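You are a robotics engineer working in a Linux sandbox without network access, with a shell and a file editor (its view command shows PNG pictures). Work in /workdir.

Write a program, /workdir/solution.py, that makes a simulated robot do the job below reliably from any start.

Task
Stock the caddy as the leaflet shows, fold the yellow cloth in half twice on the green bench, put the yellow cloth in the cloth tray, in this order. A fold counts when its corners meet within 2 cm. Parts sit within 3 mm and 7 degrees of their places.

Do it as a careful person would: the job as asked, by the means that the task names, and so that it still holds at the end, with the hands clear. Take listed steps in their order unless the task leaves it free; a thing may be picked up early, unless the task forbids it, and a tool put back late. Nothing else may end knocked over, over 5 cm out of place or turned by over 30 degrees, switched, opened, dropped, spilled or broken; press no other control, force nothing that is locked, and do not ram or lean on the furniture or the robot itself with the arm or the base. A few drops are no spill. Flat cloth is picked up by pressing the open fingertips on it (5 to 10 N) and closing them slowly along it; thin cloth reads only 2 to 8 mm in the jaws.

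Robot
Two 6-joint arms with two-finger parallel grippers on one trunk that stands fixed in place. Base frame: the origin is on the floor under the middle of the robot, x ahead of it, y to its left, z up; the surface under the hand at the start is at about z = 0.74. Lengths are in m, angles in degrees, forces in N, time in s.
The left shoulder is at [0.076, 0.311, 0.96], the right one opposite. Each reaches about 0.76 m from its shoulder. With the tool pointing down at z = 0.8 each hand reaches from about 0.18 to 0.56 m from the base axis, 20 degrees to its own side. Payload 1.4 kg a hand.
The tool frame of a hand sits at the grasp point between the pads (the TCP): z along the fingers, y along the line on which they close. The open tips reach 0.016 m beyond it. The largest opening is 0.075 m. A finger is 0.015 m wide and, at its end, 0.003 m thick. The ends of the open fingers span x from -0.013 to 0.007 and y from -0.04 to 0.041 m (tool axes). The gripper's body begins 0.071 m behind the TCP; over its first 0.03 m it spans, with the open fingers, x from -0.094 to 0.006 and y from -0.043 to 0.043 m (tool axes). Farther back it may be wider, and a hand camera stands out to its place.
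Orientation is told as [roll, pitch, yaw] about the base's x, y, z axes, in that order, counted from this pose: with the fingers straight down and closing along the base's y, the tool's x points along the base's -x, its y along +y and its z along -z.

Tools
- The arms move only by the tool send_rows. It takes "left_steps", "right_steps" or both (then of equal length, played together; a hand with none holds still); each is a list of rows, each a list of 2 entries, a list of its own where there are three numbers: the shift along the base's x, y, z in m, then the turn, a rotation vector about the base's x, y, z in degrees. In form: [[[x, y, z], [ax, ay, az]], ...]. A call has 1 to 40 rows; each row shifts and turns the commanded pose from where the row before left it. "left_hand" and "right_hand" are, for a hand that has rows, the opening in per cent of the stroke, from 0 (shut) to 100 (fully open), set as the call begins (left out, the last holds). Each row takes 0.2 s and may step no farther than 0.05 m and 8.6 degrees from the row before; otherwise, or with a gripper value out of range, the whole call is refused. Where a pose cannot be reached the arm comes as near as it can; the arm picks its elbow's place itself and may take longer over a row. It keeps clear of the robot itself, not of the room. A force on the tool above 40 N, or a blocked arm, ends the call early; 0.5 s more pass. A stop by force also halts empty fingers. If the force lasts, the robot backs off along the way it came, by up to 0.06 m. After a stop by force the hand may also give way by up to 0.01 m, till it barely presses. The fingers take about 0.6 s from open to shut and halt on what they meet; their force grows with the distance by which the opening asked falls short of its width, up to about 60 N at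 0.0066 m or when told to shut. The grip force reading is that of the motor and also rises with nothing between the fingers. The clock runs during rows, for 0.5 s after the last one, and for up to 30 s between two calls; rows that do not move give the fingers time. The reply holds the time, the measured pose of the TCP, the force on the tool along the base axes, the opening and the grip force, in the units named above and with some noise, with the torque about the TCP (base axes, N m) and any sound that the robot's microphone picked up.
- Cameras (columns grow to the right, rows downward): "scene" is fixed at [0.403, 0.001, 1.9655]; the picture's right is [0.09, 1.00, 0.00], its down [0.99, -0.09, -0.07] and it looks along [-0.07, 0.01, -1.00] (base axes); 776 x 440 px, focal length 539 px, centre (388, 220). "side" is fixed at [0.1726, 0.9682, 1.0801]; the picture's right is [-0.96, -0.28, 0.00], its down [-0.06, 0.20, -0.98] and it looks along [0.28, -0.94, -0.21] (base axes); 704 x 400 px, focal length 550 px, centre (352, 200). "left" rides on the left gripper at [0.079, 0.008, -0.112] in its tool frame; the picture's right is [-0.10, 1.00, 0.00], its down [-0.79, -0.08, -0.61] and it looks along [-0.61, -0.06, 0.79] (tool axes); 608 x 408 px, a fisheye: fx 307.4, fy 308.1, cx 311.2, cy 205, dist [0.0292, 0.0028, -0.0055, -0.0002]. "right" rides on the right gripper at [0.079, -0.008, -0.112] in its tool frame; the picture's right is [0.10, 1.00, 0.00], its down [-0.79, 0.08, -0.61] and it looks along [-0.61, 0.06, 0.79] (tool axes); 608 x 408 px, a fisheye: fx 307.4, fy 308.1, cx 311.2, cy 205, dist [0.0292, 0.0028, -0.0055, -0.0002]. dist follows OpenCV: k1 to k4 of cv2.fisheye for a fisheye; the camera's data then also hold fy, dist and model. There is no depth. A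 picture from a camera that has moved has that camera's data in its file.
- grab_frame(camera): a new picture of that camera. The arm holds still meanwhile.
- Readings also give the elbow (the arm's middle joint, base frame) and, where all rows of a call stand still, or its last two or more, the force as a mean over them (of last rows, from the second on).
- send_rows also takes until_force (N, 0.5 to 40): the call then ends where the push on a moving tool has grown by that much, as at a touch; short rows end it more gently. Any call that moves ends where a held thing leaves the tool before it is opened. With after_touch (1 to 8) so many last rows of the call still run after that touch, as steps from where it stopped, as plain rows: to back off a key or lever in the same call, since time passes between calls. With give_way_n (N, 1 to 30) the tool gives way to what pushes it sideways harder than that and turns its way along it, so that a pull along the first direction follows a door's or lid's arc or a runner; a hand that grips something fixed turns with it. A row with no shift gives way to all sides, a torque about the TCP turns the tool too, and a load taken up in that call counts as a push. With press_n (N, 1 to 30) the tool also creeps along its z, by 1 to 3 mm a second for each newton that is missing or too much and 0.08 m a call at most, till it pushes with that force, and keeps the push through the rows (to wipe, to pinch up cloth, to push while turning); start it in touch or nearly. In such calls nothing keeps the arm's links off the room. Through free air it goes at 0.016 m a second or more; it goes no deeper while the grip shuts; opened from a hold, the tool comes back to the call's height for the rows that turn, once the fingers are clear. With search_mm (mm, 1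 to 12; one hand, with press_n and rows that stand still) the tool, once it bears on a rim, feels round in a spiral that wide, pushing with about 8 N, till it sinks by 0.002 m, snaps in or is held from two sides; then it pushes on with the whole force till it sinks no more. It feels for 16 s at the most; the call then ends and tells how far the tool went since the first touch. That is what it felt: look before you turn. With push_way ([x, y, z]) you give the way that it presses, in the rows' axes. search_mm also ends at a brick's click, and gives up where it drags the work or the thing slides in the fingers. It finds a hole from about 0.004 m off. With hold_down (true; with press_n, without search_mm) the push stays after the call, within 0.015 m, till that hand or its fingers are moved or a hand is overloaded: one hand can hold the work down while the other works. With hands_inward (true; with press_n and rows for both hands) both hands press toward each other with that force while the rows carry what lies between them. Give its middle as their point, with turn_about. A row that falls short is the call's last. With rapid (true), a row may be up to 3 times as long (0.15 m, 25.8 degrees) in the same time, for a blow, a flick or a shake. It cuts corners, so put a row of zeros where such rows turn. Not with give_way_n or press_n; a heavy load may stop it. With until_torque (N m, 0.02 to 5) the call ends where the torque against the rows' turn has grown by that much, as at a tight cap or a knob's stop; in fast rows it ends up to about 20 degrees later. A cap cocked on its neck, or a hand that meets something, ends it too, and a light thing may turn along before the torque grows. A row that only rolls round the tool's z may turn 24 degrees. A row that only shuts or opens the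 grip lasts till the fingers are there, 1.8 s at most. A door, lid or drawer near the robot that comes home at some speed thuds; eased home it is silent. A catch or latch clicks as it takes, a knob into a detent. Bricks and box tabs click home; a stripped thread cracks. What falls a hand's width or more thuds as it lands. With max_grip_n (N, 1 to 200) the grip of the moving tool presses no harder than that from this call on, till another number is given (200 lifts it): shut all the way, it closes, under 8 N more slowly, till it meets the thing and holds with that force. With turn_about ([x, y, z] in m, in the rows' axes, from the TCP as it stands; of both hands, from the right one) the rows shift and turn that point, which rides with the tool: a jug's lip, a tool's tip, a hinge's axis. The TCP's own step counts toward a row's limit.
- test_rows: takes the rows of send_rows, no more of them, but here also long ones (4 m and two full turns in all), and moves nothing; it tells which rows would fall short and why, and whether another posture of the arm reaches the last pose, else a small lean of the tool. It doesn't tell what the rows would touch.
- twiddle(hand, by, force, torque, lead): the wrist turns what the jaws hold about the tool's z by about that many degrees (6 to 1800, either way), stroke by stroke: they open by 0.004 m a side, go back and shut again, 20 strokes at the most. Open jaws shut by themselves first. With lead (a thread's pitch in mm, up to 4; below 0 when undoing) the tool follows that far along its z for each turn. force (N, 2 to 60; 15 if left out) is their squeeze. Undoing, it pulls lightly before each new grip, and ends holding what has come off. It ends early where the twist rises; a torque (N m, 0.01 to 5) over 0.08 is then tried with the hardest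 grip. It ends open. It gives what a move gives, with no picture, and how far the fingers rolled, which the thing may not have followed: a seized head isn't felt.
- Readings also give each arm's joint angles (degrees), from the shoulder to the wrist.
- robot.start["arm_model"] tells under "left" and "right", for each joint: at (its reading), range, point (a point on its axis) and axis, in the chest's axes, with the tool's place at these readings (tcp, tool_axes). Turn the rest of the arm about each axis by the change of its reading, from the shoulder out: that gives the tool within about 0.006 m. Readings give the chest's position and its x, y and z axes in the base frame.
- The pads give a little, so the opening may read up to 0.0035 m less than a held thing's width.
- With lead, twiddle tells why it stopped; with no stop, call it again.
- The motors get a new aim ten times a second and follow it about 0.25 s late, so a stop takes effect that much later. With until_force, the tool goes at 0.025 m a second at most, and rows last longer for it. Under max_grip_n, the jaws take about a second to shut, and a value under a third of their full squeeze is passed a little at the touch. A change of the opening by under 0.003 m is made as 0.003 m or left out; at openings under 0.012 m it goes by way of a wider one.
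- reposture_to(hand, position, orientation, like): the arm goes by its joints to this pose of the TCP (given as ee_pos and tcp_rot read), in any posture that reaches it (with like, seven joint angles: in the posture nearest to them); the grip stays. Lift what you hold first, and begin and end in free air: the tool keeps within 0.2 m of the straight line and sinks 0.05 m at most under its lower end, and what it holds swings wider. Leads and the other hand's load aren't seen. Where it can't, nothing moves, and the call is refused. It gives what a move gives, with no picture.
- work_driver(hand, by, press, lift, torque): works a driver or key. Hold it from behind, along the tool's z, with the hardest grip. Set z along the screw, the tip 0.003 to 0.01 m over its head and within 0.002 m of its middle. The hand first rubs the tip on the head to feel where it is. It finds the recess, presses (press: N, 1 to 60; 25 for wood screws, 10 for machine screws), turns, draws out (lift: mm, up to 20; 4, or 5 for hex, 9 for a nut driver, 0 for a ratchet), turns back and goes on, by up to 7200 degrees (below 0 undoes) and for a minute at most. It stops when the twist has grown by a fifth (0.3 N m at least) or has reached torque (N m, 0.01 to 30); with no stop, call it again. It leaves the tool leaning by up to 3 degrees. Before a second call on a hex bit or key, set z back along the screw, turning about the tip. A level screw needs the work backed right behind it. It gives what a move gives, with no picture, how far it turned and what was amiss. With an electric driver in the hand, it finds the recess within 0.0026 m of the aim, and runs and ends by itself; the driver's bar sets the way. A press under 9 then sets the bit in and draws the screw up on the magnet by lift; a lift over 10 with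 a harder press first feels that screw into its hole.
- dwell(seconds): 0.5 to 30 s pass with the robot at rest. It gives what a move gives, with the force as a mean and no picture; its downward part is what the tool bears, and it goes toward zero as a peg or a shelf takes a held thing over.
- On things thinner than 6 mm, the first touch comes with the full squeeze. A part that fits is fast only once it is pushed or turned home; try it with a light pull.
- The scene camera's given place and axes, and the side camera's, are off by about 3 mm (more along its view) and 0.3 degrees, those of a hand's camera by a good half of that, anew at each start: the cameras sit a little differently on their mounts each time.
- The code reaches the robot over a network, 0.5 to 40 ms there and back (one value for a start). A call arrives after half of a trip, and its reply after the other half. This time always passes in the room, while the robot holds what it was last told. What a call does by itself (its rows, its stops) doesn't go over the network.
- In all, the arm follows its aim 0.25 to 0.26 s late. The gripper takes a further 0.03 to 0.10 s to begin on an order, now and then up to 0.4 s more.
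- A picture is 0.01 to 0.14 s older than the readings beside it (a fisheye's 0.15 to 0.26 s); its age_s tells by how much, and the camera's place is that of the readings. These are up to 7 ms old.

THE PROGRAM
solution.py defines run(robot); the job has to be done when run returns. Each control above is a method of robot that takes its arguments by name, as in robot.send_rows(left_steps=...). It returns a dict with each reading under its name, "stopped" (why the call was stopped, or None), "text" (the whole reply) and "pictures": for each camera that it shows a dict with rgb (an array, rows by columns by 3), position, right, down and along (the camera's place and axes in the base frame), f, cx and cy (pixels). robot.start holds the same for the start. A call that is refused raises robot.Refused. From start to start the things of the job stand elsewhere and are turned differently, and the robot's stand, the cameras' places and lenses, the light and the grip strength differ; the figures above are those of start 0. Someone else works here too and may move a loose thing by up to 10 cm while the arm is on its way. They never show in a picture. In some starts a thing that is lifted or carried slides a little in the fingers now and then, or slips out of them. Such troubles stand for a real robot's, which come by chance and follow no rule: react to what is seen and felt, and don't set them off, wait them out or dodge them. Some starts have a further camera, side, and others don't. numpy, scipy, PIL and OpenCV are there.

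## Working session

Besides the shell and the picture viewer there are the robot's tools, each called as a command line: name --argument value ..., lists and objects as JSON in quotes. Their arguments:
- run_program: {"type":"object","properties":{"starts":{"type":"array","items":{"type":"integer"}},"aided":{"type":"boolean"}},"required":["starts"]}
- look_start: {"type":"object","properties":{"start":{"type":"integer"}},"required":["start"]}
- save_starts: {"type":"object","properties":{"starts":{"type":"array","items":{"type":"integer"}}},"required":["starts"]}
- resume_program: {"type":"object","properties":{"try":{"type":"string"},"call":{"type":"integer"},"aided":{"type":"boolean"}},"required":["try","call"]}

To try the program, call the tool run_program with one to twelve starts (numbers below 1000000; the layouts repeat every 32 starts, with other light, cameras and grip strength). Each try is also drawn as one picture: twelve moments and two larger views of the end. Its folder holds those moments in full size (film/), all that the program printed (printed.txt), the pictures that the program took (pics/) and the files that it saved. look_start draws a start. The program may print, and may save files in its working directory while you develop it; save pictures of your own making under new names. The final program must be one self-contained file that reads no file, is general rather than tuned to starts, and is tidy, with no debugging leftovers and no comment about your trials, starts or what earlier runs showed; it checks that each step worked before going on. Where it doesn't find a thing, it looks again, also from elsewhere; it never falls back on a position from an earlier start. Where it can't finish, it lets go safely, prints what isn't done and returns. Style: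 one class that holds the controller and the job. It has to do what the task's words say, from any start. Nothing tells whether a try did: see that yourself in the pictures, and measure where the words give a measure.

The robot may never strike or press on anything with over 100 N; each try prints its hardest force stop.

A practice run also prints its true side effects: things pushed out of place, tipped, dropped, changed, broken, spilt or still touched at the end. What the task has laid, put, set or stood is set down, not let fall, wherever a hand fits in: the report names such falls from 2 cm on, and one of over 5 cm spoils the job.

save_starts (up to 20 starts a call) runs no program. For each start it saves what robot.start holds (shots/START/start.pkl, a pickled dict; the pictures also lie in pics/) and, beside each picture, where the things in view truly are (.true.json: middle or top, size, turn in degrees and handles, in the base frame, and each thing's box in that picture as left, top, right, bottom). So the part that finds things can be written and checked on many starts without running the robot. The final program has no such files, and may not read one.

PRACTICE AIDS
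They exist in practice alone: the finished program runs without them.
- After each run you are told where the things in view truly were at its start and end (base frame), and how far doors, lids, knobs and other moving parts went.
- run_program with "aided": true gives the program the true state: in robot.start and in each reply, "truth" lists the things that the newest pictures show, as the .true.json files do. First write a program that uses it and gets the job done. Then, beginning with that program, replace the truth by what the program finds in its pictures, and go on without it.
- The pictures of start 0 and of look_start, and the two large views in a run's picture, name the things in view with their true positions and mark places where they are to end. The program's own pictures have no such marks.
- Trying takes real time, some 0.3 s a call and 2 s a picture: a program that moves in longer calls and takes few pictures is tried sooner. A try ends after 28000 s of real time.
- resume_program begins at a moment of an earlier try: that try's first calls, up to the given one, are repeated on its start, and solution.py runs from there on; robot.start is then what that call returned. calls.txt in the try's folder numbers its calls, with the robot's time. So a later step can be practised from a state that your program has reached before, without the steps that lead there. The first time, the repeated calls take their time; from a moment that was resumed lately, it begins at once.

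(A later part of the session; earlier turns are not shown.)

```bash
cd /workdir/src; cat e_cloth.py f_main.py
```

```text
    # ---- seeing the cloth
    # Its corners are numbered anticlockwise, and edge k runs from corner k to the next. Edge 0 is the newest fold;
    # of the flat cloth, the edge on the right. The cloth's frame lies in its middle, with its x along edge 0.

    def corners(self, errors=None):
        return self.cloth + (self.errors if errors is None else errors)[self.slot["cloth"]].reshape(4, 3)

    def place_cloth(self, corners, doubt):
        """Starts afresh on corners that are about here."""
        slot, self.cloth = self.slot["cloth"], corners
        self.errors[slot] = self.doubt[slot] = self.doubt[:, slot] = 0
        self.doubt[slot, slot] = np.diag([doubt ** 2, doubt ** 2, 0] * 4)

    @staticmethod
    def edge_frame(corners, edge, corner):
        """A frame at one of an edge's corners, with its x pointing off the cloth."""
        return pose(corners[corner], rot_z(bearing(corners[(edge + 1) % 4] - corners[edge]) - np.pi / 2))

    def cloth_frame(self, corners):
        """The cloth's frame, whose y is the line of the next fold, and half of its spans."""
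        right, left = corners[:2].mean(0), corners[2:].mean(0)
        across = unit((left - right) * (1, 1, 0) if self.folds != 1 else np.cross(UP, corners[2] - corners[3]))
        half = np.array([norm(corners[2] - corners[3]), (left - right) @ across]) / 2
        return pose(np.r_[(left - half[1] * across)[:2], TABLE], rot_z(bearing(across) - np.pi / 2)), half

    def cloth_outline(self):
        """The points of the cloth's outline that are in clear view in the newest picture, and their normals."""
        mask_out(self.view, [apply(frame, lattice(*np.c_[-kind.half, kind.half], (0, kind.height))) for kind, frame in self.bodies("tray")])
        patch = cloth_patch(self.view)
        return np.zeros((2, 0, 3)) if patch is None else (patch.rim[patch.free], patch.normals[patch.free])

    def sight_cloth(self):
        """Learns from the cloth's outline near its corners in the newest picture. Gives the (corner, edge) pairs seen."""
        def offsets(errors, rays):
            eye = self.eye(camera, errors)
            rays = rays @ eye[:3, :3].T
            points = eye[:3, 3] + rays * (level - eye[2, 3]) / rays[..., 2:]
            return apply(inv(self.edge_frame(self.corners(errors), edge, corner)), points)

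        camera, seen, (points, normals) = self.view.camera, set(), self.cloth_outline()
        rays = apply(inv(self.view.pose), points)
        for span, corner, way in itertools.product(((0.045, 0.09), (0.006, 0.045)), range(4), (1, -1)):
            edge = (corner - (way < 0)) % 4
            frame, thickness = self.edge_frame(self.corners(), edge, corner), self.cloth[corner, 2] - self.ground
            beyond, _, above = apply(inv(frame), self.view.pose[:3, 3])
            level = self.ground + (thickness if beyond < 0 else 0.5 * MM)
            out, along, _ = offsets(self.errors, rays).T
            piece = np.flatnonzero((normals @ frame[:3, 0] > 0.85) & (way * along > span[0]) & (way * along < span[1]) & (abs(out) < 0.07))
            if len(piece) < 6:
                continue
            piece = piece[abs(out[piece] - np.sort(out[piece])[len(piece) // 2]) < 4 * MM]
            ray = rays[piece].mean(0)
            slope = self.sensitivity(lambda errors: pose(offsets(errors, ray)), camera, "cloth")[0]
            noise = 0.3 * thickness * (1 + abs(beyond) / above) + 0.04 * abs(along[piece].mean()) + 0.5 * norm(ray) / self.view.focal[0]
            spread, miss = slope @ self.doubt @ slope + noise ** 2, offsets(self.errors, ray)[0]
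            if len(piece) >= 6 and miss ** 2 < 16 * spread:
                gain = self.doubt @ slope / spread
                self.errors -= gain * miss
                self.doubt -= np.outer(gain, gain) * spread
                seen.add((corner, edge))
        self.say("SIGHT", camera, len(seen), *(self.corners()[:, :2] * 1000))
        return seen

    def survey_cloth(self):
        for _ in range(3):
            self.look_from_above()
            patch = cloth_patch(self.view)
            if patch is not None:
                options = [np.roll(corners_of(patch), k, 0) for k in range(4)]
                corners = min(options, key=lambda option: abs(wrap(bearing(option[1] - option[0]) - self.cloth_yaw)))
                self.place_cloth(corners + np.outer(self.ground - TABLE + MM * np.array(CORNER_HEIGHTS[self.folds]), UP), 0.02)
                self.sight_cloth()
                return self.corners()
        raise RuntimeError("the cloth is nowhere to be seen")

    # ---- planning the cloth's moves

    def bench_cost(self):
        """A function that tells how badly the cloth would lie on a rectangle, given by its frame and half its spans."""
        floor, things = room_map(self.overview, "bench", "yellow"), cKDTree(self.obstacles()[:, :2])

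        def cost(frame, half):
            points = apply(frame, lattice(*np.linspace(-half, half, 11).T, [0]))
            room = min(floor(points).min() + 0.015, things.query(points[:, :2])[0].min())
            return (max(0.02 - room, 0) / 0.008) ** 2

        return cost

    @staticmethod
    def between(start, end, share):
        return pose(start[:3, 3] + share * (end - start)[:3, 3], blend(start, end, share)[:3, :3])

    @staticmethod
    def fingertips(place, heading, tilt, roll=0.0):
        """The tool's pose with the tips of its leaning fingers at a place."""
        return pose(place, leaning(heading, tilt) @ rot_z(-roll)) @ pose(-TIP)

    @staticmethod
    def course_strain(hand, tools, obstacles, opening=0.04):
        """The mean strain of poses near the bench. To press there, an arm must be neither stretched nor close to the body."""
        strain = 0
        for tool in tools:
            spare = body_margin(hand, tool) - 0.012, inverse(hand, tool)[2] - JOINT_LOW[2]
            if min(spare) <= 0 or strain == np.inf:
                return np.inf
            strain += strain_of(hand, shifted(tool, 8 * MM * UP), opening, obstacles) + (0.01 / spare[0]) ** 2 + (14 * DEG / spare[1]) ** 2
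        return strain / len(tools)

    def fold_grasp(self, hand, tilt, half_width):
        """A tool's pose in the fold's frame: at one end of the fold, leaning in along it, and closing across it."""
        return self.fingertips((0, SIDE[hand] * (half_width - P["inset"][self.folds][hand == "right"]), 0), -SIDE[hand] * np.pi / 2, tilt)

    @staticmethod
    def laying(end, sweep, roll):
        """A fold's poses from hanging to lying at end, with the cloth trailing along its x.

        The hanging edge is first swept along the bench, which draws all layers taut.
        """
        heights = np.r_[P["hang"], 0.147, 0.135, np.linspace(0.122, P["low"], 7)]
        trails = np.interp(heights, (P["low"], 0.122, 0.147), (0, 0.11, 0.11 + sweep))
        return [end @ pose((trail, 0, height), rot_y(-roll * (1 - 2 * height))) for trail, height in zip(trails, heights)]

    def plan_fold(self, fold, half, cost, obstacles):
        """The easiest way to pinch the cloth along the fold and lay it down near by."""
        ends, best = [], Bag(strain=np.inf)
        for back, aside in itertools.product(np.arange(0, 0.19, 0.02), np.arange(-0.04, 0.05, 0.02)):
            end = fold @ pose((-back, aside, 0))
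            lying = end @ pose((SHEET / 4, 0, 0))
            ends.append((cost(lying, np.array([SHEET / 4 + 0.01, half[1]])) + (norm(lying[:2, 3] - WORK_PLACE) / 0.08) ** 2, end))
        pinching = {hand: {tilt * DEG: k / 4 + self.course_strain(hand, [fold @ self.fold_grasp(hand, tilt * DEG, half[1])], obstacles)
                           for k, tilt in enumerate(P["tilts"][self.folds][hand == "right"])} for hand in HANDS}
        least = sum(min(strains.values()) for strains in pinching.values())
        for strain, end in sorted(ends, key=lambda option: option[0])[:16]:
            if strain + least >= best.strain:
                break
            tilts, laying = {}, self.laying(end, P["sweep"][self.folds], P["roll"][self.folds] * DEG)
            for hand in HANDS:
                strains = {tilt: first + self.course_strain(hand, [frame @ self.fold_grasp(hand, tilt, half[1]) for frame in laying[::9]], obstacles, 0.02)
                           for tilt, first in pinching[hand].items() if first < np.inf}
                tilts[hand] = min(strains, key=strains.get)
                strain += strains[tilts[hand]]
            if strain < best.strain:
                best = Bag(strain=strain, tilts=tilts, end=end, laying=laying)
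        best.strain += cost(fold, half)
        return best

    def plan_slide(self, start, half, cost, obstacles):
        """The best way to slide the cloth, under two pressing hands, to where it is easy to fold."""
        ends, best = [], Bag(strain=np.inf)
        for x, y, yaw in itertools.product(np.arange(-0.06, 0.07, 0.02), np.arange(-0.1, 0.11, 0.02), (-20, -10, 0, 10, 20)):
            end = pose((*(WORK_PLACE + (x, y)), TABLE), rot_z(yaw * DEG))
            effort = norm(difference(start, end) / (0.2, 0.2, 1, 1, 1, 1.5)) ** 2 + 0.2 * cost(self.between(start, end, 0.6), half)
            ends.append((effort + cost(end, half) + (np.hypot(x, y) / 0.08) ** 2 + (yaw / 20) ** 2, effort, end))
        spots = np.array(PRESS_SPOTS[1] if self.folds else ((P["spot"], 0.11, 0), (P["spot"], -0.11, 0)))
        spots = spots * (-1 if self.folds and start[1, 0] > 0.3 else 1, 1, 1)
        for _, strain, end in sorted(ends, key=lambda option: option[0])[:20]:
            strain += self.plan_fold(end, half, cost, obstacles).strain
            if strain >= best.strain:
                continue
            shares, options = np.linspace(0, 1, 9), {hand: [] for hand in HANDS}
            for hand, spot in zip(HANDS, spots):
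                places = [apply(self.between(start, end, share), spot * (1 + P["spread"][self.folds] * share)) for share in shares]
                headings = np.array([bearing(place - SHOULDER[hand]) for place in places])
                rolls = difference(start, end)[5] * shares - headings
                for tilt, offset in itertools.product((10, 20, 30, 38), (0, -35, 35)):
                    tools = [self.fingertips(place, heading, tilt * DEG, roll - rolls[[0, -1]].mean() + offset * DEG)
                             for place, heading, roll in zip(places, headings, rolls)]
                    options[hand].append((self.course_strain(hand, tools[::4], obstacles, 0), tools))
                options[hand] = sorted(options[hand], key=lambda option: option[0])[:4]
            for (first, left), (second, right) in itertools.product(*options.values()):
                total = strain + 0.3 * (first + second)
                if total < best.strain:
                    total += (0.03 / max(min(map(hands_apart, left[::2], right[::2])) - 0.015, 1e-4)) ** 2
                if total < best.strain:
                    best = Bag(strain=total, tools={"left": left, "right": right}, opening=0, end=end)
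        return best

    # ---- handling the cloth

    def rise(self, hands, height=0.06):
        self.move({hand: shifted(self.frame(hand), height * UP) for hand in hands}, pace=0.02)

    def carry(self, tools, **options):
        """Moves the hands together through lists of poses."""
        self.follow({hand: [inverse(hand, tool) for tool in tools[hand]] for hand in tools}, **options)

    def close_in(self, goals):
        """Brings the hands down near to their goals, a function of the cloth's place, which they refine by looking."""
        def above(height):
            return {hand: shifted(tool, height * UP) for hand, tool in goals().items()}

        self.travel(above(0.1))
        for height in (0.05, 0.015):
            for hand in goals():
                self.look(hand)
                self.sight_cloth()
            self.move(above(height), pace=0.02)
        for hand in goals():
            self.look(hand)
            self.sight_cloth()

    def press(self, goals, push):
        """Lowers the fingertips onto the cloth, and only then bears down on it."""
        self.carry({hand: [shifted(tool, 4 * MM * UP), tool, tool] for hand, tool in goals.items()}, pace=0.008, push=push, settle=2)

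    def slide_cloth(self, slide):
        push = dict.fromkeys(slide.tools, -P["slide"][self.folds] * UP)
        self.grip(dict.fromkeys(slide.tools, slide.opening))
        self.travel({hand: shifted(tools[0], 0.04 * UP) for hand, tools in slide.tools.items()})
        self.press({hand: tools[0] for hand, tools in slide.tools.items()}, push)
        self.carry({hand: tools[1:] for hand, tools in slide.tools.items()}, pace=0.012, push=push, pushing=True)
        self.rise(slide.tools)

    def pinch(self, goals, width):
        """Presses on the cloth, draws it up between the fingers, eases off and grips it. False if a grip is too thin."""
        stage, apart = self.folds, dict.fromkeys(HANDS, P["w"][self.folds])
        self.grip(apart)
        self.close_in(goals)
        tools, down = goals(), dict.fromkeys(HANDS, -P["f"][stage] * UP)
        self.press(tools, down)
        frame, half = self.cloth_frame(self.corners())
        tools = {hand: shifted(tools[hand], SIDE[hand] * max(width - half[1], 0) * frame[:3, 1]) for hand in HANDS}
        self.move(tools, push={hand: down[hand] + SIDE[hand] * P["pull"][stage] * frame[:3, 1] for hand in HANDS}, pace=0.006)
        self.cl("touch")
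        self.grip(dict(zip(HANDS, P["tent"][stage])), force=P["g"][stage], rows=12, fumbling=True)
        self.cl("tent")
        self.move({hand: shifted(self.frame(hand), (TABLE + lift - apply(self.frame(hand), TIP)[2]) * UP)
                   for hand, lift in zip(HANDS, P["lift"][stage])}, settle=2, fumbling=True)
        self.say("RELIEF", *["%.1f" % (apply(self.frame(hand), TIP)[2] * 1000 - 740) for hand in HANDS])
        self.grip(dict.fromkeys(HANDS, 0), force=P["g"][stage], rows=5, fumbling=True)
        self.grip(dict.fromkeys(HANDS, 0), force=P["firm"][stage], fumbling=True)
        self.say("PINCH", *["%s soft 0 firm %.1f %s" % (hand, self.arms[hand].gap * 1000, self.arms[hand].force) for hand in HANDS])
        self.cl("pinched", *(HANDS if stage else ()))
        return self.arms["left"].gap > P["least"][stage] and self.arms["right"].gap > P["least"][0] and not self.redo()

    def unpinch(self):
        """Undoes a pinch: the fingers press again and smooth the cloth out as they open."""
        self.grip(dict(zip(HANDS, P["tent"][self.folds])), rows=3)
        self.move({hand: shifted(self.frame(hand), (TABLE - apply(self.frame(hand), TIP)[2]) * UP) for hand in HANDS},
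                  push=dict.fromkeys(HANDS, -P["f"][self.folds] / 2 * UP), settle=2)
        self.grip(dict.fromkeys(HANDS, P["w"][self.folds] + 4 * MM), rows=4)
        self.rise(HANDS, 0.05)
        self.cl("undone", *HANDS)

    def make_room(self):
        """Slides the cloth to where both hands can fold it, and gives the plan for that."""
        for attempt in range(4):
            (frame, half), cost, obstacles = self.cloth_frame(self.survey_cloth()), self.bench_cost(), self.obstacles()
            self.cl("survey")
            plan = self.plan_fold(frame, half, cost, obstacles)
            self.say("HERE %.1f" % plan.strain, frame[:2, 3] * 1000, round(bearing(frame[:, 0]) / DEG), half * 2000)
            if plan.strain < (6 if self.folds else 14) + 2 * attempt or attempt == 3:
                break
            slide = self.plan_slide(frame, half, cost, obstacles)
            if slide.strain >= plan.strain - 2:
                break
            self.say("SLIDE %.1f" % slide.strain, slide.end[:2, 3] * 1000, round(bearing(slide.end[:, 0]) / DEG))
            self.slide_cloth(slide)
            self.cloth_yaw = bearing(slide.end[:, 0])
        if plan.strain == np.inf:
            raise RuntimeError("there is no room to fold the cloth")
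        self.say("PLAN %.1f" % plan.strain, plan.end[:2, 3] * 1000, [round(t / DEG) for t in plan.tilts.values()])
        return plan

    def fold(self):
        """Pinches the cloth at both ends of its midline, lifts it till both halves hang, and lays it down sideways."""
        def goals():
            frame, half = self.cloth_frame(self.corners())
            return {hand: frame @ self.fold_grasp(hand, tilt, half[1]) for hand, tilt in plan.tilts.items()}

        def take(frames, stretch, **options):
            self.carry({hand: [frame @ self.fold_grasp(hand, tilt, width + stretch) for frame in frames] for hand, tilt in plan.tilts.items()}, **options)

        plan, stretch = self.make_room(), P["stretch"][self.folds]
        for last in (False, False, True):
            if self.pinch(goals, 0 if self.folds else SHEET / 2) or last:
                break
            self.unpinch()
            self.place_cloth(self.corners(), 6 * MM)
        fold, half = self.cloth_frame(self.corners())
        width, path = half[1] if self.folds else SHEET / 2, plan.laying
        top = shifted(fold, P["hang"] * UP)
        take([shifted(fold, 0.015 * UP)], stretch, pace=0.008)
        take([blend(fold, top, share) for share in np.linspace(0.4, 1, 5)], stretch, pace=0.025)
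        take([blend(top, path[0], share) for share in np.linspace(0.125, 1, 8)], stretch, pace=0.025, settle=3)
        self.cl("lifted", *HANDS)
        take(path, stretch, pace=0.015)
        take(path[-1:], 0, pace=0.01)
        self.cl("laid", *HANDS)
        self.grip(dict.fromkeys(HANDS, P["rel"]), rows=3)
        self.move({hand: self.frame(hand) @ pose(-0.04 * UP) for hand in HANDS}, pace=0.015)
        self.rise(HANDS, 0.05)
        self.folds, self.cloth_yaw = self.folds + 1, bearing(plan.end[:, 0]) - np.pi / 2

    def spans(self):
        """Surveys the cloth and gives its two spans, the longer one first."""
        return np.sort(2 * self.cloth_frame(self.survey_cloth())[1])[::-1]

    def fold_cloth(self):
        self.survey_cloth()
        for side in (0.25, -0.25):
            self.peer("right", self.corners().mean(0), side)
            self.sight_cloth()
        for _ in range(5):
            self.attempt(self.fold)
            spans = self.spans()
            self.say("SPANS", spans * 1000)
            self.folds = int((spans < 0.75 * SHEET).sum())
            if self.folds == 2:
                break
        if spans[0] > SHEET / 2 + 0.03:
            raise RuntimeError("its corners do not meet")

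    # ---- towing the cloth into the tray

    def tow_hold(self):
        """A frame at the corner where both folds meet, with its x along the cloth's diagonal."""
        corners = self.corners() * (1, 1, 0) + TABLE * UP
        return pose(corners[1], rot_z(bearing(unit(corners[0] - corners[1]) + unit(corners[2] - corners[1]))))

    @staticmethod
    def run_up(askew):
        """How far from the tray's middle the cloth's must be, this far off its diagonal, to leave room for a finger."""
        return P["arm"] + 0.032 + TRAY.half[0] / np.cos(np.pi / 4 - abs(askew))

    @staticmethod
    def scooping(opening, depth):
        """The place of the fingertips in a fold's frame, with one of them this far in on top of the cloth."""
        return pose((depth, 0, P["over"]), rot_y(-P["scoop"] * DEG)) @ pose((-opening / 2, 0, 0))

    def plan_towing(self, middle, obstacles):
        """The easiest way to take the fold at the back of the frame middle, and to tow the cloth straight into the tray."""
        tray, best = self.frame("tray"), Bag(strain=np.inf)
        hold, way = middle @ pose((-P["arm"], 0, 0)), (tray - middle)[:3, 3] * (1, 1, 0)
        skew, askew = wrap(bearing(-way) - bearing(middle[:, 0])), wrap(bearing(way) - bearing(tray[:, 0]) + np.pi / 4, np.pi / 2)
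        if norm(way) < self.run_up(askew) - 0.012 or abs(skew) > 12 * DEG:
            return best
        start, end = apply(hold, (P["deep"], 0, 0)), middle[:3, 3] + way + (P["arm"] - P["deep"] + P["past"]) * unit(way)
        length = norm(end - start)
        gone = np.r_[0.005, 0.015, np.linspace(0.03, length - 0.03, 8), length - 0.012, length]
        heights = np.interp(gone, (0, 0.03, length - 0.03, length - 0.012, length), (0.01, P["high"], P["high"], 0.03, 0.014))
        for heading, tilt in itertools.product((np.pi / 2, -np.pi / 2), (0, 12, 24, 36)):
            grasp = pose(-9 * MM * np.cos(tilt * DEG) * heading_vector(heading)) @ self.fingertips((0, 0, 0), heading, tilt * DEG)
            first = self.course_strain("right", [hold @ self.scooping(0.04, P["deep"]) @ grasp], obstacles)
            for k, roll in enumerate(P["roll3"]):
                strain = first + (tilt / 35) ** 2 + k
                if strain < best.strain:
                    tools = [pose(start + far * unit(end - start) + height * UP, hold[:3, :3] @ rot_z(skew * min(far / 0.06, 1))
                                  @ rot_y(-np.interp(far, (0, 0.03), (P["scoop"], roll)) * DEG)) @ grasp for far, height in zip(gone, heights)]
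                    strain += self.course_strain("right", tools[::-3], obstacles, 0.02)
                if strain < best.strain:
                    best = Bag(strain=strain, grasp=grasp, tools=tools, yaw=bearing(-way),
                               info=(round(skew / DEG), round(askew / DEG), round(norm(way) * 1000), round(heading), tilt, roll))
        best.strain += (skew / (4 * DEG)) ** 2 + (askew / (16 * DEG)) ** 2
        return best

    def plan_launch(self, start, cost, obstacles):
        """The best way to slide the folded cloth, under the open right hand, to where it can be towed from."""
        tray, half, best = self.frame("tray"), np.full(2, SHEET / 4), Bag(strain=np.inf)
        for quarter, askew in itertools.product(range(4), (0, -10, 10, -20, 20, -28, 28)):
            end = pose(np.r_[tray[:2, 3], TABLE], rot_z(bearing(tray[:, 0]) + (90 * quarter + askew + 45) * DEG))
            end = end @ pose((self.run_up(askew * DEG), 0, 0))
            frames = [self.between(start, end, share) for share in np.linspace(0, 1, 9)]
            strain = norm(difference(start, end) / (0.2, 0.2, 1, 1, 1, 1.5)) ** 2 + (askew / 16) ** 2
            costs = [cost(frame @ pose(rotation=rot_z(np.pi / 4)), half) for frame in frames[2::2]]
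            strain += max(costs[:-1]) / 2 + costs[-1]
            if strain < best.strain:
                strain += self.plan_towing(end, obstacles).strain - (askew / 16) ** 2
            for heading, tilt in itertools.product(range(0, 360, 30), (5, 16, 27, 38)):
                if strain < best.strain:
                    tools = [frame @ self.fingertips(6 * MM * UP, heading * DEG, tilt * DEG) for frame in frames]
                    total = strain + 0.3 * self.course_strain("right", tools[::-2], obstacles, P["span"]) + (tilt / 40) ** 2
                    if total < best.strain:
                        best = Bag(strain=total, tools={"right": tools}, opening=P["span"], end=end, info=(quarter, askew, heading, tilt))
        return best

    def line_up(self):
        """Slides the folded cloth to where it can be towed into the tray, and gives the plan for that."""
        for attempt in range(4):
            self.survey_cloth()
            self.cl("LAUNCH" if attempt else "FOLD2")
            middle, obstacles = self.tow_hold() @ pose((P["arm"], 0, 0)), self.obstacles()
            plan = self.plan_towing(middle, obstacles)
            self.say("HERE %.1f" % plan.strain, middle[:2, 3] * 1000, round(bearing(middle[:, 0]) / DEG))
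            if plan.strain < 6 + 2 * attempt or attempt == 3:
                break
            slide = self.plan_launch(middle, self.bench_cost(), obstacles)
            if slide.strain >= plan.strain - 1:
                break
            self.say("SLIDE %.1f" % slide.strain, slide.end[:2, 3] * 1000, round(bearing(slide.end[:, 0]) / DEG), slide.info)
            self.slide_cloth(slide)
            self.cloth_yaw += bearing(slide.end[:, 0]) - bearing(middle[:, 0])
        if plan.strain == np.inf:
            raise RuntimeError("there is no way to the tray")
        self.say("PLAN3 %.1f" % plan.strain, plan.info)
        return plan

    def scoop(self, grasp):
        """Grips the first fold: one finger stays on top of the cloth while the other slides in against the fold."""
        for depth in P["deep"] + np.array([0, 0.007, 0.014]):
            openings = np.linspace(depth + 0.016, 0.012, 5)
            self.grip({"right": openings[0]})
            self.close_in(lambda: {"right": self.tow_hold() @ self.scooping(openings[0], depth) @ grasp})
            tools = [self.tow_hold() @ self.scooping(opening, depth) @ grasp for opening in openings]
            self.press({"right": tools[0]}, {"right": -P["rub"] * UP})
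            self.cl("touch", "right")
            push = {"right": P["rub"] * (0.5 * self.tow_hold()[:3, 0] - UP)}
            for tool, opening in zip(tools[1:], openings[1:]):
                self.carry({"right": [tool]}, push=push, pushing=True, fumbling=True, max_grip_n=P["g"][2], right_hand=100 * opening / STROKE)
            self.grip({"right": 0}, force=P["g"][2], rows=4, fumbling=True)
            self.grip({"right": 0}, fumbling=True)
            self.say("PINCH %.1f" % (self.arms["right"].gap * 1000))
            self.cl("pinched", "right")
            if self.arms["right"].gap > 1.2 * MM:
                return
            self.grip({"right": 0.03})
            self.rise(["right"], 0.04)
        raise RuntimeError("the fingers do not get hold of the folded cloth")

    def tow(self):
        """Tows the folded cloth straight over the tray's rim, which keeps its layers together."""
        plan, tray = self.line_up(), self.frame("tray")
        self.scoop(plan.grasp)
        if "tray" not in self.look("scene") and self.find("tray", 0.14) and norm((self.frame("tray") - tray)[:2, 3]) > 0.015:
            raise RuntimeError("the tray has been moved")
        self.carry({"right": plan.tools}, pace=P["tow"])
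        self.grip({"right": 0.03}, rows=3)
        self.move({"right": self.frame("right") @ pose(-0.04 * UP)}, pace=0.015)
        self.rise(["right"], 0.05)
        self.ground, self.cloth_yaw = TABLE + 4 * MM, plan.yaw

    def stow_cloth(self):
        if self.folds < 2:
            raise RuntimeError("it is not folded")
        if "tray" not in self.things:
            self.search_for("tray")
        for _ in range(3):
            self.attempt(self.tow)
            inside = abs(apply(inv(self.frame("tray")), self.survey_cloth())[:, :2]) - TRAY.half
            self.cl("TRAY")
            self.say("INSIDE", inside.max() * 1000)
            if inside.mean(0).max() < 0:
                break
        if inside.max() > 0:
            raise RuntimeError("it is not wholly inside")

    # ---- the whole job

    def hands_off(self):
        """Opens both hands from the cloth and lifts them. An item in the left hand stays there."""
        for hand, arm in self.arms.items():
            if not self.children(hand):
                self.grip({hand: max(arm.gap, 0.03)}, rows=3)
            if self.frame(hand)[2, 3] < TABLE + 0.12:
                self.rise([hand])

    def attempt(self, step, *arguments):
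        """Does a step. If it goes wrong, frees the hands and gives what the trouble was."""
        try:
            step(*arguments)
        except (RuntimeError, self.robot.Refused) as trouble:
            print(f"Setback: {trouble}.")
            with contextlib.suppress(RuntimeError, self.robot.Refused):
                self.hands_off()
            return trouble

    def work(self):
        for hand in HANDS:
            self.take_aim(hand)
        for title, step in (("stock the caddy", self.stock_caddy), ("fold the cloth in half twice", self.fold_cloth),
                            ("put the cloth in its tray", self.stow_cloth)):
            trouble = self.attempt(step)
            print(f"Not done: {title}; {trouble}." if trouble else f"Done: {title}.")
        self.attempt(self.park, *HANDS)


def run(robot):
    Job(robot).work()
```

```bash
cd /workdir/src; cat b_vision.py
```

```text
# ---------------------------------------------------------------- pictures

# A tone is (log red/green, log blue/green, log brightness), each less that of the bench. A colour is
# a streak in the first two, from its pale end to its deep one, with a width and a range of brightness.
COLOURS = {
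    "bench": ((0, 0), (0, 0), 0.07, -0.8, 0.35), "grey": ((0.2, 0.11), (0.25, 0.21), 0.07, -1.5, 1.3),
    "white": ((0.2, 0.11), (0.23, 0.2), 0.1, 0.2, 1.5), "label": ((0.19, 0.07), (0.13, 0.31), 0.09, -0.8, 0.4),
    "black": ((0.07, 0.04), (0.25, 0.11), 0.17, -3, -0.65), "murky": ((0.02, -0.04), (0.42, -0.19), 0.12, -1.9, -0.6),
    "brown": ((0.35, -0.04), (0.74, -0.34), 0.13, -2, -0.45), "yellow": ((0.32, -0.42), (0.34, -0.9), 0.17, -1, 0.7),
    "orange": ((0.7, -0.28), (0.9, -1.0), 0.14, -0.9, 0.6), "red": ((0.72, -0.02), (1.27, -0.16), 0.15, -1.8, 0.1),
    "purple": ((0.16, 0.3), (0.54, 0.81), 0.11, -1.6, -0.3), "blue": ((-0.06, 0.45), (-0.38, 0.91), 0.17, -1.5, 0.4),
    "green": ((-0.22, -0.14), (-0.58, -0.39), 0.11, -1.2, 0.3),
}


def likeness(tones, colour, shade=0.0):
    """How well tones match a colour, from 0 to 1. shade is how much darker it may be than in the open."""
    pale, deep, width, darkest, brightest = COLOURS[colour]
    red, blue, light = tones[..., 0] - pale[0], tones[..., 1] - pale[1], tones[..., 2]
    dr, db = deep[0] - pale[0], deep[1] - pale[1]
    depth = np.clip((red * dr + blue * db) / (dr ** 2 + db ** 2 + 1e-9), 0, 1)
    aside = np.maximum(np.hypot(red - depth * dr, blue - depth * db) - width, 0)
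    return np.exp(-((aside / 0.04) ** 2 + ((light - np.clip(light, darkest - shade, brightest)) / 0.15) ** 2) / 2)


def camera_pose(picture):
    return pose(picture["position"], Rotation.from_matrix(
        np.array([picture["right"], picture["down"], picture["along"]]).T).as_matrix())


def view_of(picture, usual_tone):
    """A picture made ready for measuring. usual_tone stands in where little of the bench shows."""
    rgb = picture["rgb"].astype(np.float32)
    logs = np.log(cv2.GaussianBlur(rgb, (0, 0), 0.8) + 8)
    tones = np.dstack([logs[..., 0] - logs[..., 1], logs[..., 2] - logs[..., 1], logs.mean(2)])
    bench = (tones[..., 0] < -0.1) & (tones[..., 0] > -0.42) & (tones[..., 1] < 0.02) & (tones[..., 2] > 3.5)
    tone = np.median(tones[bench], 0) if bench.sum() > 4000 else usual_tone
    tones -= tone
    weight, light = (cv2.blur(cv2.blur(layer.astype(np.float32), (61, 61)), (61, 61))
                     for layer in (bench, bench * tones[..., 2]))
    tones[..., 2] -= light / (weight + 0.01)
    return Bag(image=cv2.GaussianBlur(np.log(rgb + 20), (0, 0), 0.6), tones=tones, tone=tone,
               clear=np.ones(bench.shape, np.uint8), pose=camera_pose(picture), shade=0.0,
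               focal=np.array([picture["f"], picture.get("fy", picture["f"])]),
               centre=np.array([picture["cx"], picture["cy"]]),
               fisheye=np.array(picture["dist"]) if picture.get("model") == "fisheye" else None)


def pixels(view, points):
    """Where points, given in the camera's axes, show in its picture."""
    if view.fisheye is None:
        return points[..., :2] / np.maximum(points[..., 2:], 1e-3) * view.focal + view.centre
    aside = np.maximum(np.hypot(points[..., 0], points[..., 1]), 1e-9)
    angle = np.minimum(np.arctan2(aside, points[..., 2]), 1.5)
    bent = angle * np.polyval([*view.fisheye[::-1], 1], angle ** 2)
    return points[..., :2] * (bent / aside)[..., None] * view.focal + view.centre


def project(view, points):
    return pixels(view, apply(inv(view.pose), points))


def sample(image, spots):
    """The image's values at pixel positions of any shape; zero outside it."""
    flat = spots.reshape(-1, 2).astype(np.float32)
    padded = np.resize(flat, (len(flat) // 1024 + 1, 1024, 2)) if len(flat) else np.zeros((1, 1024, 2), np.float32)
    values = cv2.remap(image, padded, None, cv2.INTER_LINEAR).reshape(-1, *image.shape[2:])
    return values[:len(flat)].reshape(spots.shape[:-1] + image.shape[2:])


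def mask_out(view, hulls):
    """Marks the picture's rim and what lies behind convex pieces, given by their corners, as not clear."""
    for corners in hulls:
        points = corners[:, None] + np.linspace(0, 1, 7)[:, None, None, None] * (corners - corners[:, None])
        points = apply(inv(view.pose), points.reshape(-1, 3))
        points = points[unit(points)[:, 2] > 0.3]
        if len(points):
            cv2.fillConvexPoly(view.clear, cv2.convexHull(pixels(view, points).astype(np.int32)), 0)
    if view.fisheye is not None:
        view.clear &= cv2.circle(np.zeros_like(view.clear), tuple(int(c) for c in view.centre), 340, 1, -1)
    view.clear = cv2.erode(view.clear, np.ones((9, 9), np.uint8), borderValue=0)


def colour_support(view, kind, points, normals, shifts=0, seen=True):
    """How well the colours agree with a kind whose skin lies at points, which may hold many placings."""
    spots = project(view, points) + shifts
    weights = np.maximum((unit(view.pose[:3, 3] - points) * normals).sum(-1) - 0.15, 0) * seen
    total = weights.sum(-1) + 1e-6
    weights = weights * sample(view.clear, spots)
    tones = sample(view.tones, spots)
    matches, shares = [], []
    for colour, band in kind.bands:
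        area = weights[..., band].sum(-1)
        matches.append((weights[..., band] * likeness(tones[..., band, :], colour, view.shade)).sum(-1) / (area + 1e-6))
        shares.append(np.minimum(area / total, 0.15) + 1e-6)
    logs = (np.log(np.array(matches) + 0.1) * shares).sum(0) / np.sum(shares, 0)
    return (np.exp(logs) - 0.1) * np.minimum(weights.sum(-1) / total / 0.3, 1)


def contrast(change):
    """The size of a change in the log image, counting colour more than brightness."""
    light = change.mean(-1, keepdims=True)
    return np.sqrt(light[..., 0] ** 2 + 3 * ((change - light) ** 2).sum(-1))


def firmness(slope):
    return slope ** 2 / (slope ** 2 + 0.04 ** 2)


def visible_edges(view, kind, frame, others):
    """The visible edge points in the kind's frame, their pixels, their normals there, and the share in view."""
    eye = view.pose[:3, 3]
    step = 4 * norm(eye - apply(frame, kind.middle)) / view.focal[0]
    points, directions = edges(kind.shape, apply(inv(frame), eye), max(step, kind.reach / 25))
    own = ~hidden(apply(frame, points), eye, [(kind, frame)])
    points, directions = points[own], directions[own]
    spots = project(view, apply(frame, points))
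    along = unit(project(view, apply(frame, points + 1e-4 * directions)) - spots)
    keep = sample(view.clear, spots) > 0
    keep[keep] = ~hidden(apply(frame, points[keep]), eye, others)
    return points[keep], spots[keep], along[keep, ::-1] * (-1, 1), keep.sum() / max(len(keep), 1)


def nearest_edges(offsets, slopes, expected, spread):
    """On each profile across an edge, the firm step nearest to where it is expected, and its weight."""
    peaks = (slopes[:, 1:-1] >= slopes[:, :-2]) & (slopes[:, 1:-1] > slopes[:, 2:])
    merit = peaks * firmness(slopes[:, 1:-1]) * np.exp(-0.5 * ((offsets[1:-1] - expected[:, None]) / spread) ** 2)
    row, best = np.arange(len(slopes)), merit.argmax(1)
    before, top, after = (slopes[row, best + k] for k in range(3))
    fine = np.clip(0.25 * (before - after) / np.minimum(before - 2 * top + after, -1e-9), -0.25, 0.25)
    return offsets[best + 1] + fine, merit[row, best]


def best_shift(view, kind, frame, spots, normals, radius):
    """The shift in the picture, within a radius, at which a kind's edges and colours agree best."""
    span = np.arange(-radius, radius + 0.1, max(1.0, radius / 24))
    shifts = lattice(span, span)
    shifts = shifts[norm(shifts, axis=1) <= radius, None]
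    few = slice(None, None, len(spots) // 150 + 1)
    at, across = spots[few] + shifts, normals[few]
    support = firmness(contrast(sample(view.image, at + across) - sample(view.image, at - across)) / 2)
    merit = (support * sample(view.clear, at)).mean(1) * (1 - 0.2 * (norm(shifts[:, 0], axis=1) / radius) ** 2)
    likely = np.argsort(-merit)[:150]
    colours = colour_support(view, kind, apply(frame, kind.points), kind.normals @ frame[:3, :3].T, shifts[likely])
    return shifts[likely[np.argmax(merit[likely] * (0.3 + colours))], 0]


def register(view, kind, frame, covariance, others):
    """Fits a kind's edges to the picture, starting from a pose with the covariance of its twist.

    Gives None if too little of it would show; else the twist found, its covariance, the share
    of the thing that is in view, and how well its edges and colours agree with the picture.
    """
    twist, information, offsets = np.zeros(6), inv(covariance), np.arange(-7, 7.1, 0.5)
    for stage, spread in enumerate((None, 2.5, 1.6, 1.0)):
        placed = frame @ nudge(twist)
        points, spots, normals, share = visible_edges(view, kind, placed, others)
        if len(points) < 10 or share < 0.15:
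            return None
        moved = [project(view, apply(frame @ nudge(twist + step), points)) for step in 1e-5 * np.eye(6)]
        jacobian = np.stack([((there - spots) * normals).sum(1) / 1e-5 for there in moved], 1)
        if stage == 0:
            radius = 3.5 * np.sqrt(np.percentile(((jacobian @ covariance) * jacobian).sum(1), 80))
            if radius > 3:
                shift = best_shift(view, kind, placed, spots, normals, min(radius, 60))
                weighted = jacobian.T / len(points)
                twist = np.linalg.solve(information + weighted @ jacobian, weighted @ (normals @ shift))
            continue
        line = spots[:, None] + np.arange(-7.5, 7.6, 0.5)[:, None] * normals[:, None]
        beside = normals[:, None, ::-1] * (-1, 1)
        profile = sum(sample(view.image, line + k * beside) for k in (-1.5, 0, 1.5)) / 3
        slopes, start = contrast(profile[:, 2:] - profile[:, :-2]), twist
        for _ in range(3):
            found, weights = nearest_edges(offsets, slopes, jacobian @ (twist - start), spread)
            weighted = jacobian.T * weights
            posterior = inv(information + weighted @ jacobian)
            twist = posterior @ weighted @ (found + jacobian @ start)
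    placed = frame @ nudge(twist)
    points = apply(placed, kind.points)
    colours = colour_support(view, kind, points, kind.normals @ placed[:3, :3].T,
                             seen=~hidden(points, view.pose[:3, 3], others))
    return Bag(twist=twist, covariance=posterior, pose=placed, share=share, edges=weights.mean(),
               quality=weights.mean() * np.sqrt(max(colours, 0)), surprise=np.sqrt(twist @ information @ twist))


def convincing(fit, least=0.33):
    return fit is not None and fit.edges > 0.42 and fit.quality > least


def resting(kind, lying):
    """A kind's poses on the bench about the vertical through its middle: upright, or on its side."""
    if not lying:
        yaws = [0] if kind.round else np.arange(0, 90 if kind is TRAY else 180, 7.5) * DEG
        return [pose(TABLE * UP, rot_z(yaw)) for yaw in yaws]
    return [pose((TABLE + kind.half[0]) * UP, rot_z(yaw) @ rot_y(np.pi / 2)) @ pose(-kind.middle[2] * UP)
            for yaw in np.arange(0, 360, 12) * DEG]


def resting_doubt(frame, shift, yaw, tipping=0.2 * DEG):
    """The covariance of the twist of a thing that rests on the bench, but only roughly at this pose."""
    axes = np.kron(np.eye(2), frame[:3, :3])
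    return axes.T @ np.diag(np.square([shift, shift, 0.08 * tipping, tipping, tipping, yaw])) @ axes


def on_bench(view, points):
    """The share of the clear ones among points, along their last axis but one, that show bench or cloth."""
    spots = project(view, points)
    clear, tones = sample(view.clear, spots), sample(view.tones, spots)
    return (clear * np.maximum(likeness(tones, "bench"), likeness(tones, "yellow"))).sum(-1) / (clear.sum(-1) + 1)


def detect(view, kind, places, others, lying=False):
    """The best convincing fit of a kind that rests on the bench near any of the places, or None."""
    large = kind in (CADDY, TRAY)
    offsets = np.c_[places, np.zeros(len(places))]
    radius = kind.reach if lying else norm(kind.half) if not kind.round else kind.half[0]
    ring = np.array([heading_vector(angle) for angle in np.arange(0, 360, 18) * DEG])
    surround = np.minimum(on_bench(view, offsets[:, None] + (radius + 10 * MM) * ring + TABLE * UP) / 0.55, 1)
    core = offsets[:, None] + 0.6 * kind.half.min() * ring[::4] + TABLE * UP
    core = core + UP * (kind.half[0] if lying else kind.middle[2] * np.linspace(0.5, 1.8, 5)[:, None])
    promising = (surround > 0.5) & (on_bench(view, core) < (0.3 if large else 0.7))
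    offsets, surround = offsets[promising], surround[promising]
    few = np.random.default_rng(0).permutation(len(kind.points))[:50 if large else 140]
    sketch = Bag(bands=[(colour, band[few]) for colour, band in kind.bands])
    frames, merits, fits = resting(kind, lying), [], []
    for frame in frames:
        merits.append(surround * colour_support(view, sketch, apply(frame, kind.points[few]) + offsets[:, None],
                                                kind.normals[few] @ frame[:3, :3].T))
        if not lying and not kind.round:
            margin = apply(frame, loop(kind.shape[0], 16 * MM, 0, kind.reach / 3)[0])
            merits[-1] *= 0.5 + 0.5 * on_bench(view, margin + offsets[:, None])
    merits = np.array(merits)
    for _ in range(6):
        if merits.size == 0 or merits.max() < 0.2:
            break
        which, where = np.unravel_index(merits.argmax(), merits.shape)
        merits[:, norm(offsets - offsets[where], axis=1) < 0.3 * kind.reach] = 0
        for spin in (0, 180) if kind is CADDY else (0,) if kind.round else (0, -15, 15, -30, 30):
            frame = pose(offsets[where], rot_z(spin * DEG)) @ frames[which]
            yaw = 0.01 * DEG if kind.round and not lying else 6 * DEG
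            fit = register(view, kind, frame, resting_doubt(frame, 4 * MM, yaw), others)
            if convincing(fit, 0.47) and fit.share > 0.4 and not overlaps(kind, fit.pose, others):
                fits.append(fit)
    return max(fits, key=lambda fit: fit.quality, default=None)


def overlaps(kind, frame, others):
    middle = apply(frame, kind.middle)
    return any((abs(apply(inv(there), middle)[:2]) < other.half + 0.4 * kind.half.min()).all()
               and abs(apply(inv(there), middle)[2]) < other.height + 0.04 for other, there in others)


def table_map(view, layer, height=TABLE, cell=CELL):
    """A layer of the picture laid out on a level plane, and the place of each of its cells."""
    xs, ys = np.arange(0.1, 1.1, cell), np.arange(-0.85, 0.85, cell)
    places = lattice(xs, ys, [height]).reshape(len(xs), len(ys), 3)
    return sample(layer.astype(np.float32), project(view, places)), places


def room_map(view, *colours):
    """A function that tells how far places lie within the part of the bench that shows these colours; outside, below 0."""
    layer, places = table_map(view, np.max([likeness(view.tones, colour) for colour in colours], 0) * view.clear)
    inside = cv2.medianBlur((layer > 0.15).astype(np.uint8), 5)
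    depth = CELL * (cv2.distanceTransform(inside, cv2.DIST_L2, 5) - cv2.distanceTransform(1 - inside, cv2.DIST_L2, 5))
    return lambda points: sample(depth, (points[..., 1::-1] - places[0, 0, 1::-1]) / CELL)


def largest_patch(mask):
    count, labels, stats, _ = cv2.connectedComponentsWithStats(mask.astype(np.uint8))
    return labels == 1 + stats[1:, cv2.CC_STAT_AREA].argmax() if count > 1 else np.zeros(mask.shape, bool)


def find_leaflet(view, others):
    """The four corners of the leaflet that leans back behind the work, foot first, or None."""
    paper, places = table_map(view, likeness(view.tones, "white") * view.clear)
    bench = largest_patch(table_map(view, likeness(view.tones, "bench"))[0] > 0.5).astype(np.uint8)
    cv2.fillConvexPoly(bench, cv2.convexHull(cv2.findNonZero(bench)), 1)
    paper = (paper > 0.3) & (places[..., 0] > 0.56) & (bench > 0)
    for kind, frame in others:
        paper &= (abs(apply(inv(frame), places)[..., :2]) > kind.half + 0.012).any(-1)
    paper = largest_patch(cv2.morphologyEx(paper.astype(np.uint8), cv2.MORPH_CLOSE, np.ones((5, 5), np.uint8)))
    if paper.sum() < 300:
        return None
    hull = cv2.approxPolyDP(cv2.convexHull(places[paper][:, :2].astype(np.float32)), 0.008, True)[:, 0]
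    sides = [(a, b) for a, b in zip(hull, np.roll(hull, -1, 0)) if a[1] - b[1] > max(1.7 * abs(a[0] - b[0]), 0.12)]
    if not sides:
        return None
    foot = np.c_[np.array(min(sides, key=lambda side: side[0][0] + side[1][0])), [TABLE] * 2]
    return np.r_[foot, foot + 0.125 * np.cross(UP, unit(foot[1] - foot[0])) + 0.265 * UP]


def cloth_patch(view):
    """The yellow cloth on the bench: its area, the points of its outline with their normals, and which are in clear view."""
    cell = CELL / 2
    yellow, places = table_map(view, likeness(view.tones, "yellow", view.shade), TABLE + MM, cell)
    clear = table_map(view, view.clear, TABLE + MM, cell)[0] > 0.99
    patch = cv2.morphologyEx(((yellow > 0.5) & clear).astype(np.uint8), cv2.MORPH_CLOSE, np.ones((3, 3), np.uint8))
    contours = cv2.findContours(patch, cv2.RETR_EXTERNAL, cv2.CHAIN_APPROX_NONE)[0]
    areas = np.array([cv2.contourArea(contour) * cell ** 2 for contour in contours])
    if areas.max(initial=0) < 0.001:
        return None
    kept = np.flatnonzero(areas > (0.5 if view.fisheye is None else 0.05) * areas.max())
    columns, rows = np.concatenate([contours[k][:, 0] for k in kept]).T
    free = cv2.erode(clear.astype(np.uint8), np.ones((5, 5), np.uint8))[rows, columns] > 0
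    slopes = np.gradient(cv2.GaussianBlur(patch.astype(np.float32), (0, 0), 2))
    normals = -unit(np.c_[slopes[0][rows, columns], slopes[1][rows, columns], np.zeros(len(rows))])
    return Bag(area=areas[kept].sum(), rim=places[rows, columns] + cell / 2 * normals, normals=normals, free=free)


def corners_of(patch):
    """The corners of the box round a patch of cloth, anticlockwise from the near right one."""
    box = np.c_[cv2.boxPoints(cv2.minAreaRect(patch.rim[:, :2].astype(np.float32))), [TABLE] * 4]
    return box[np.argsort([wrap(bearing(corner - box.mean(0))) for corner in box])]
```

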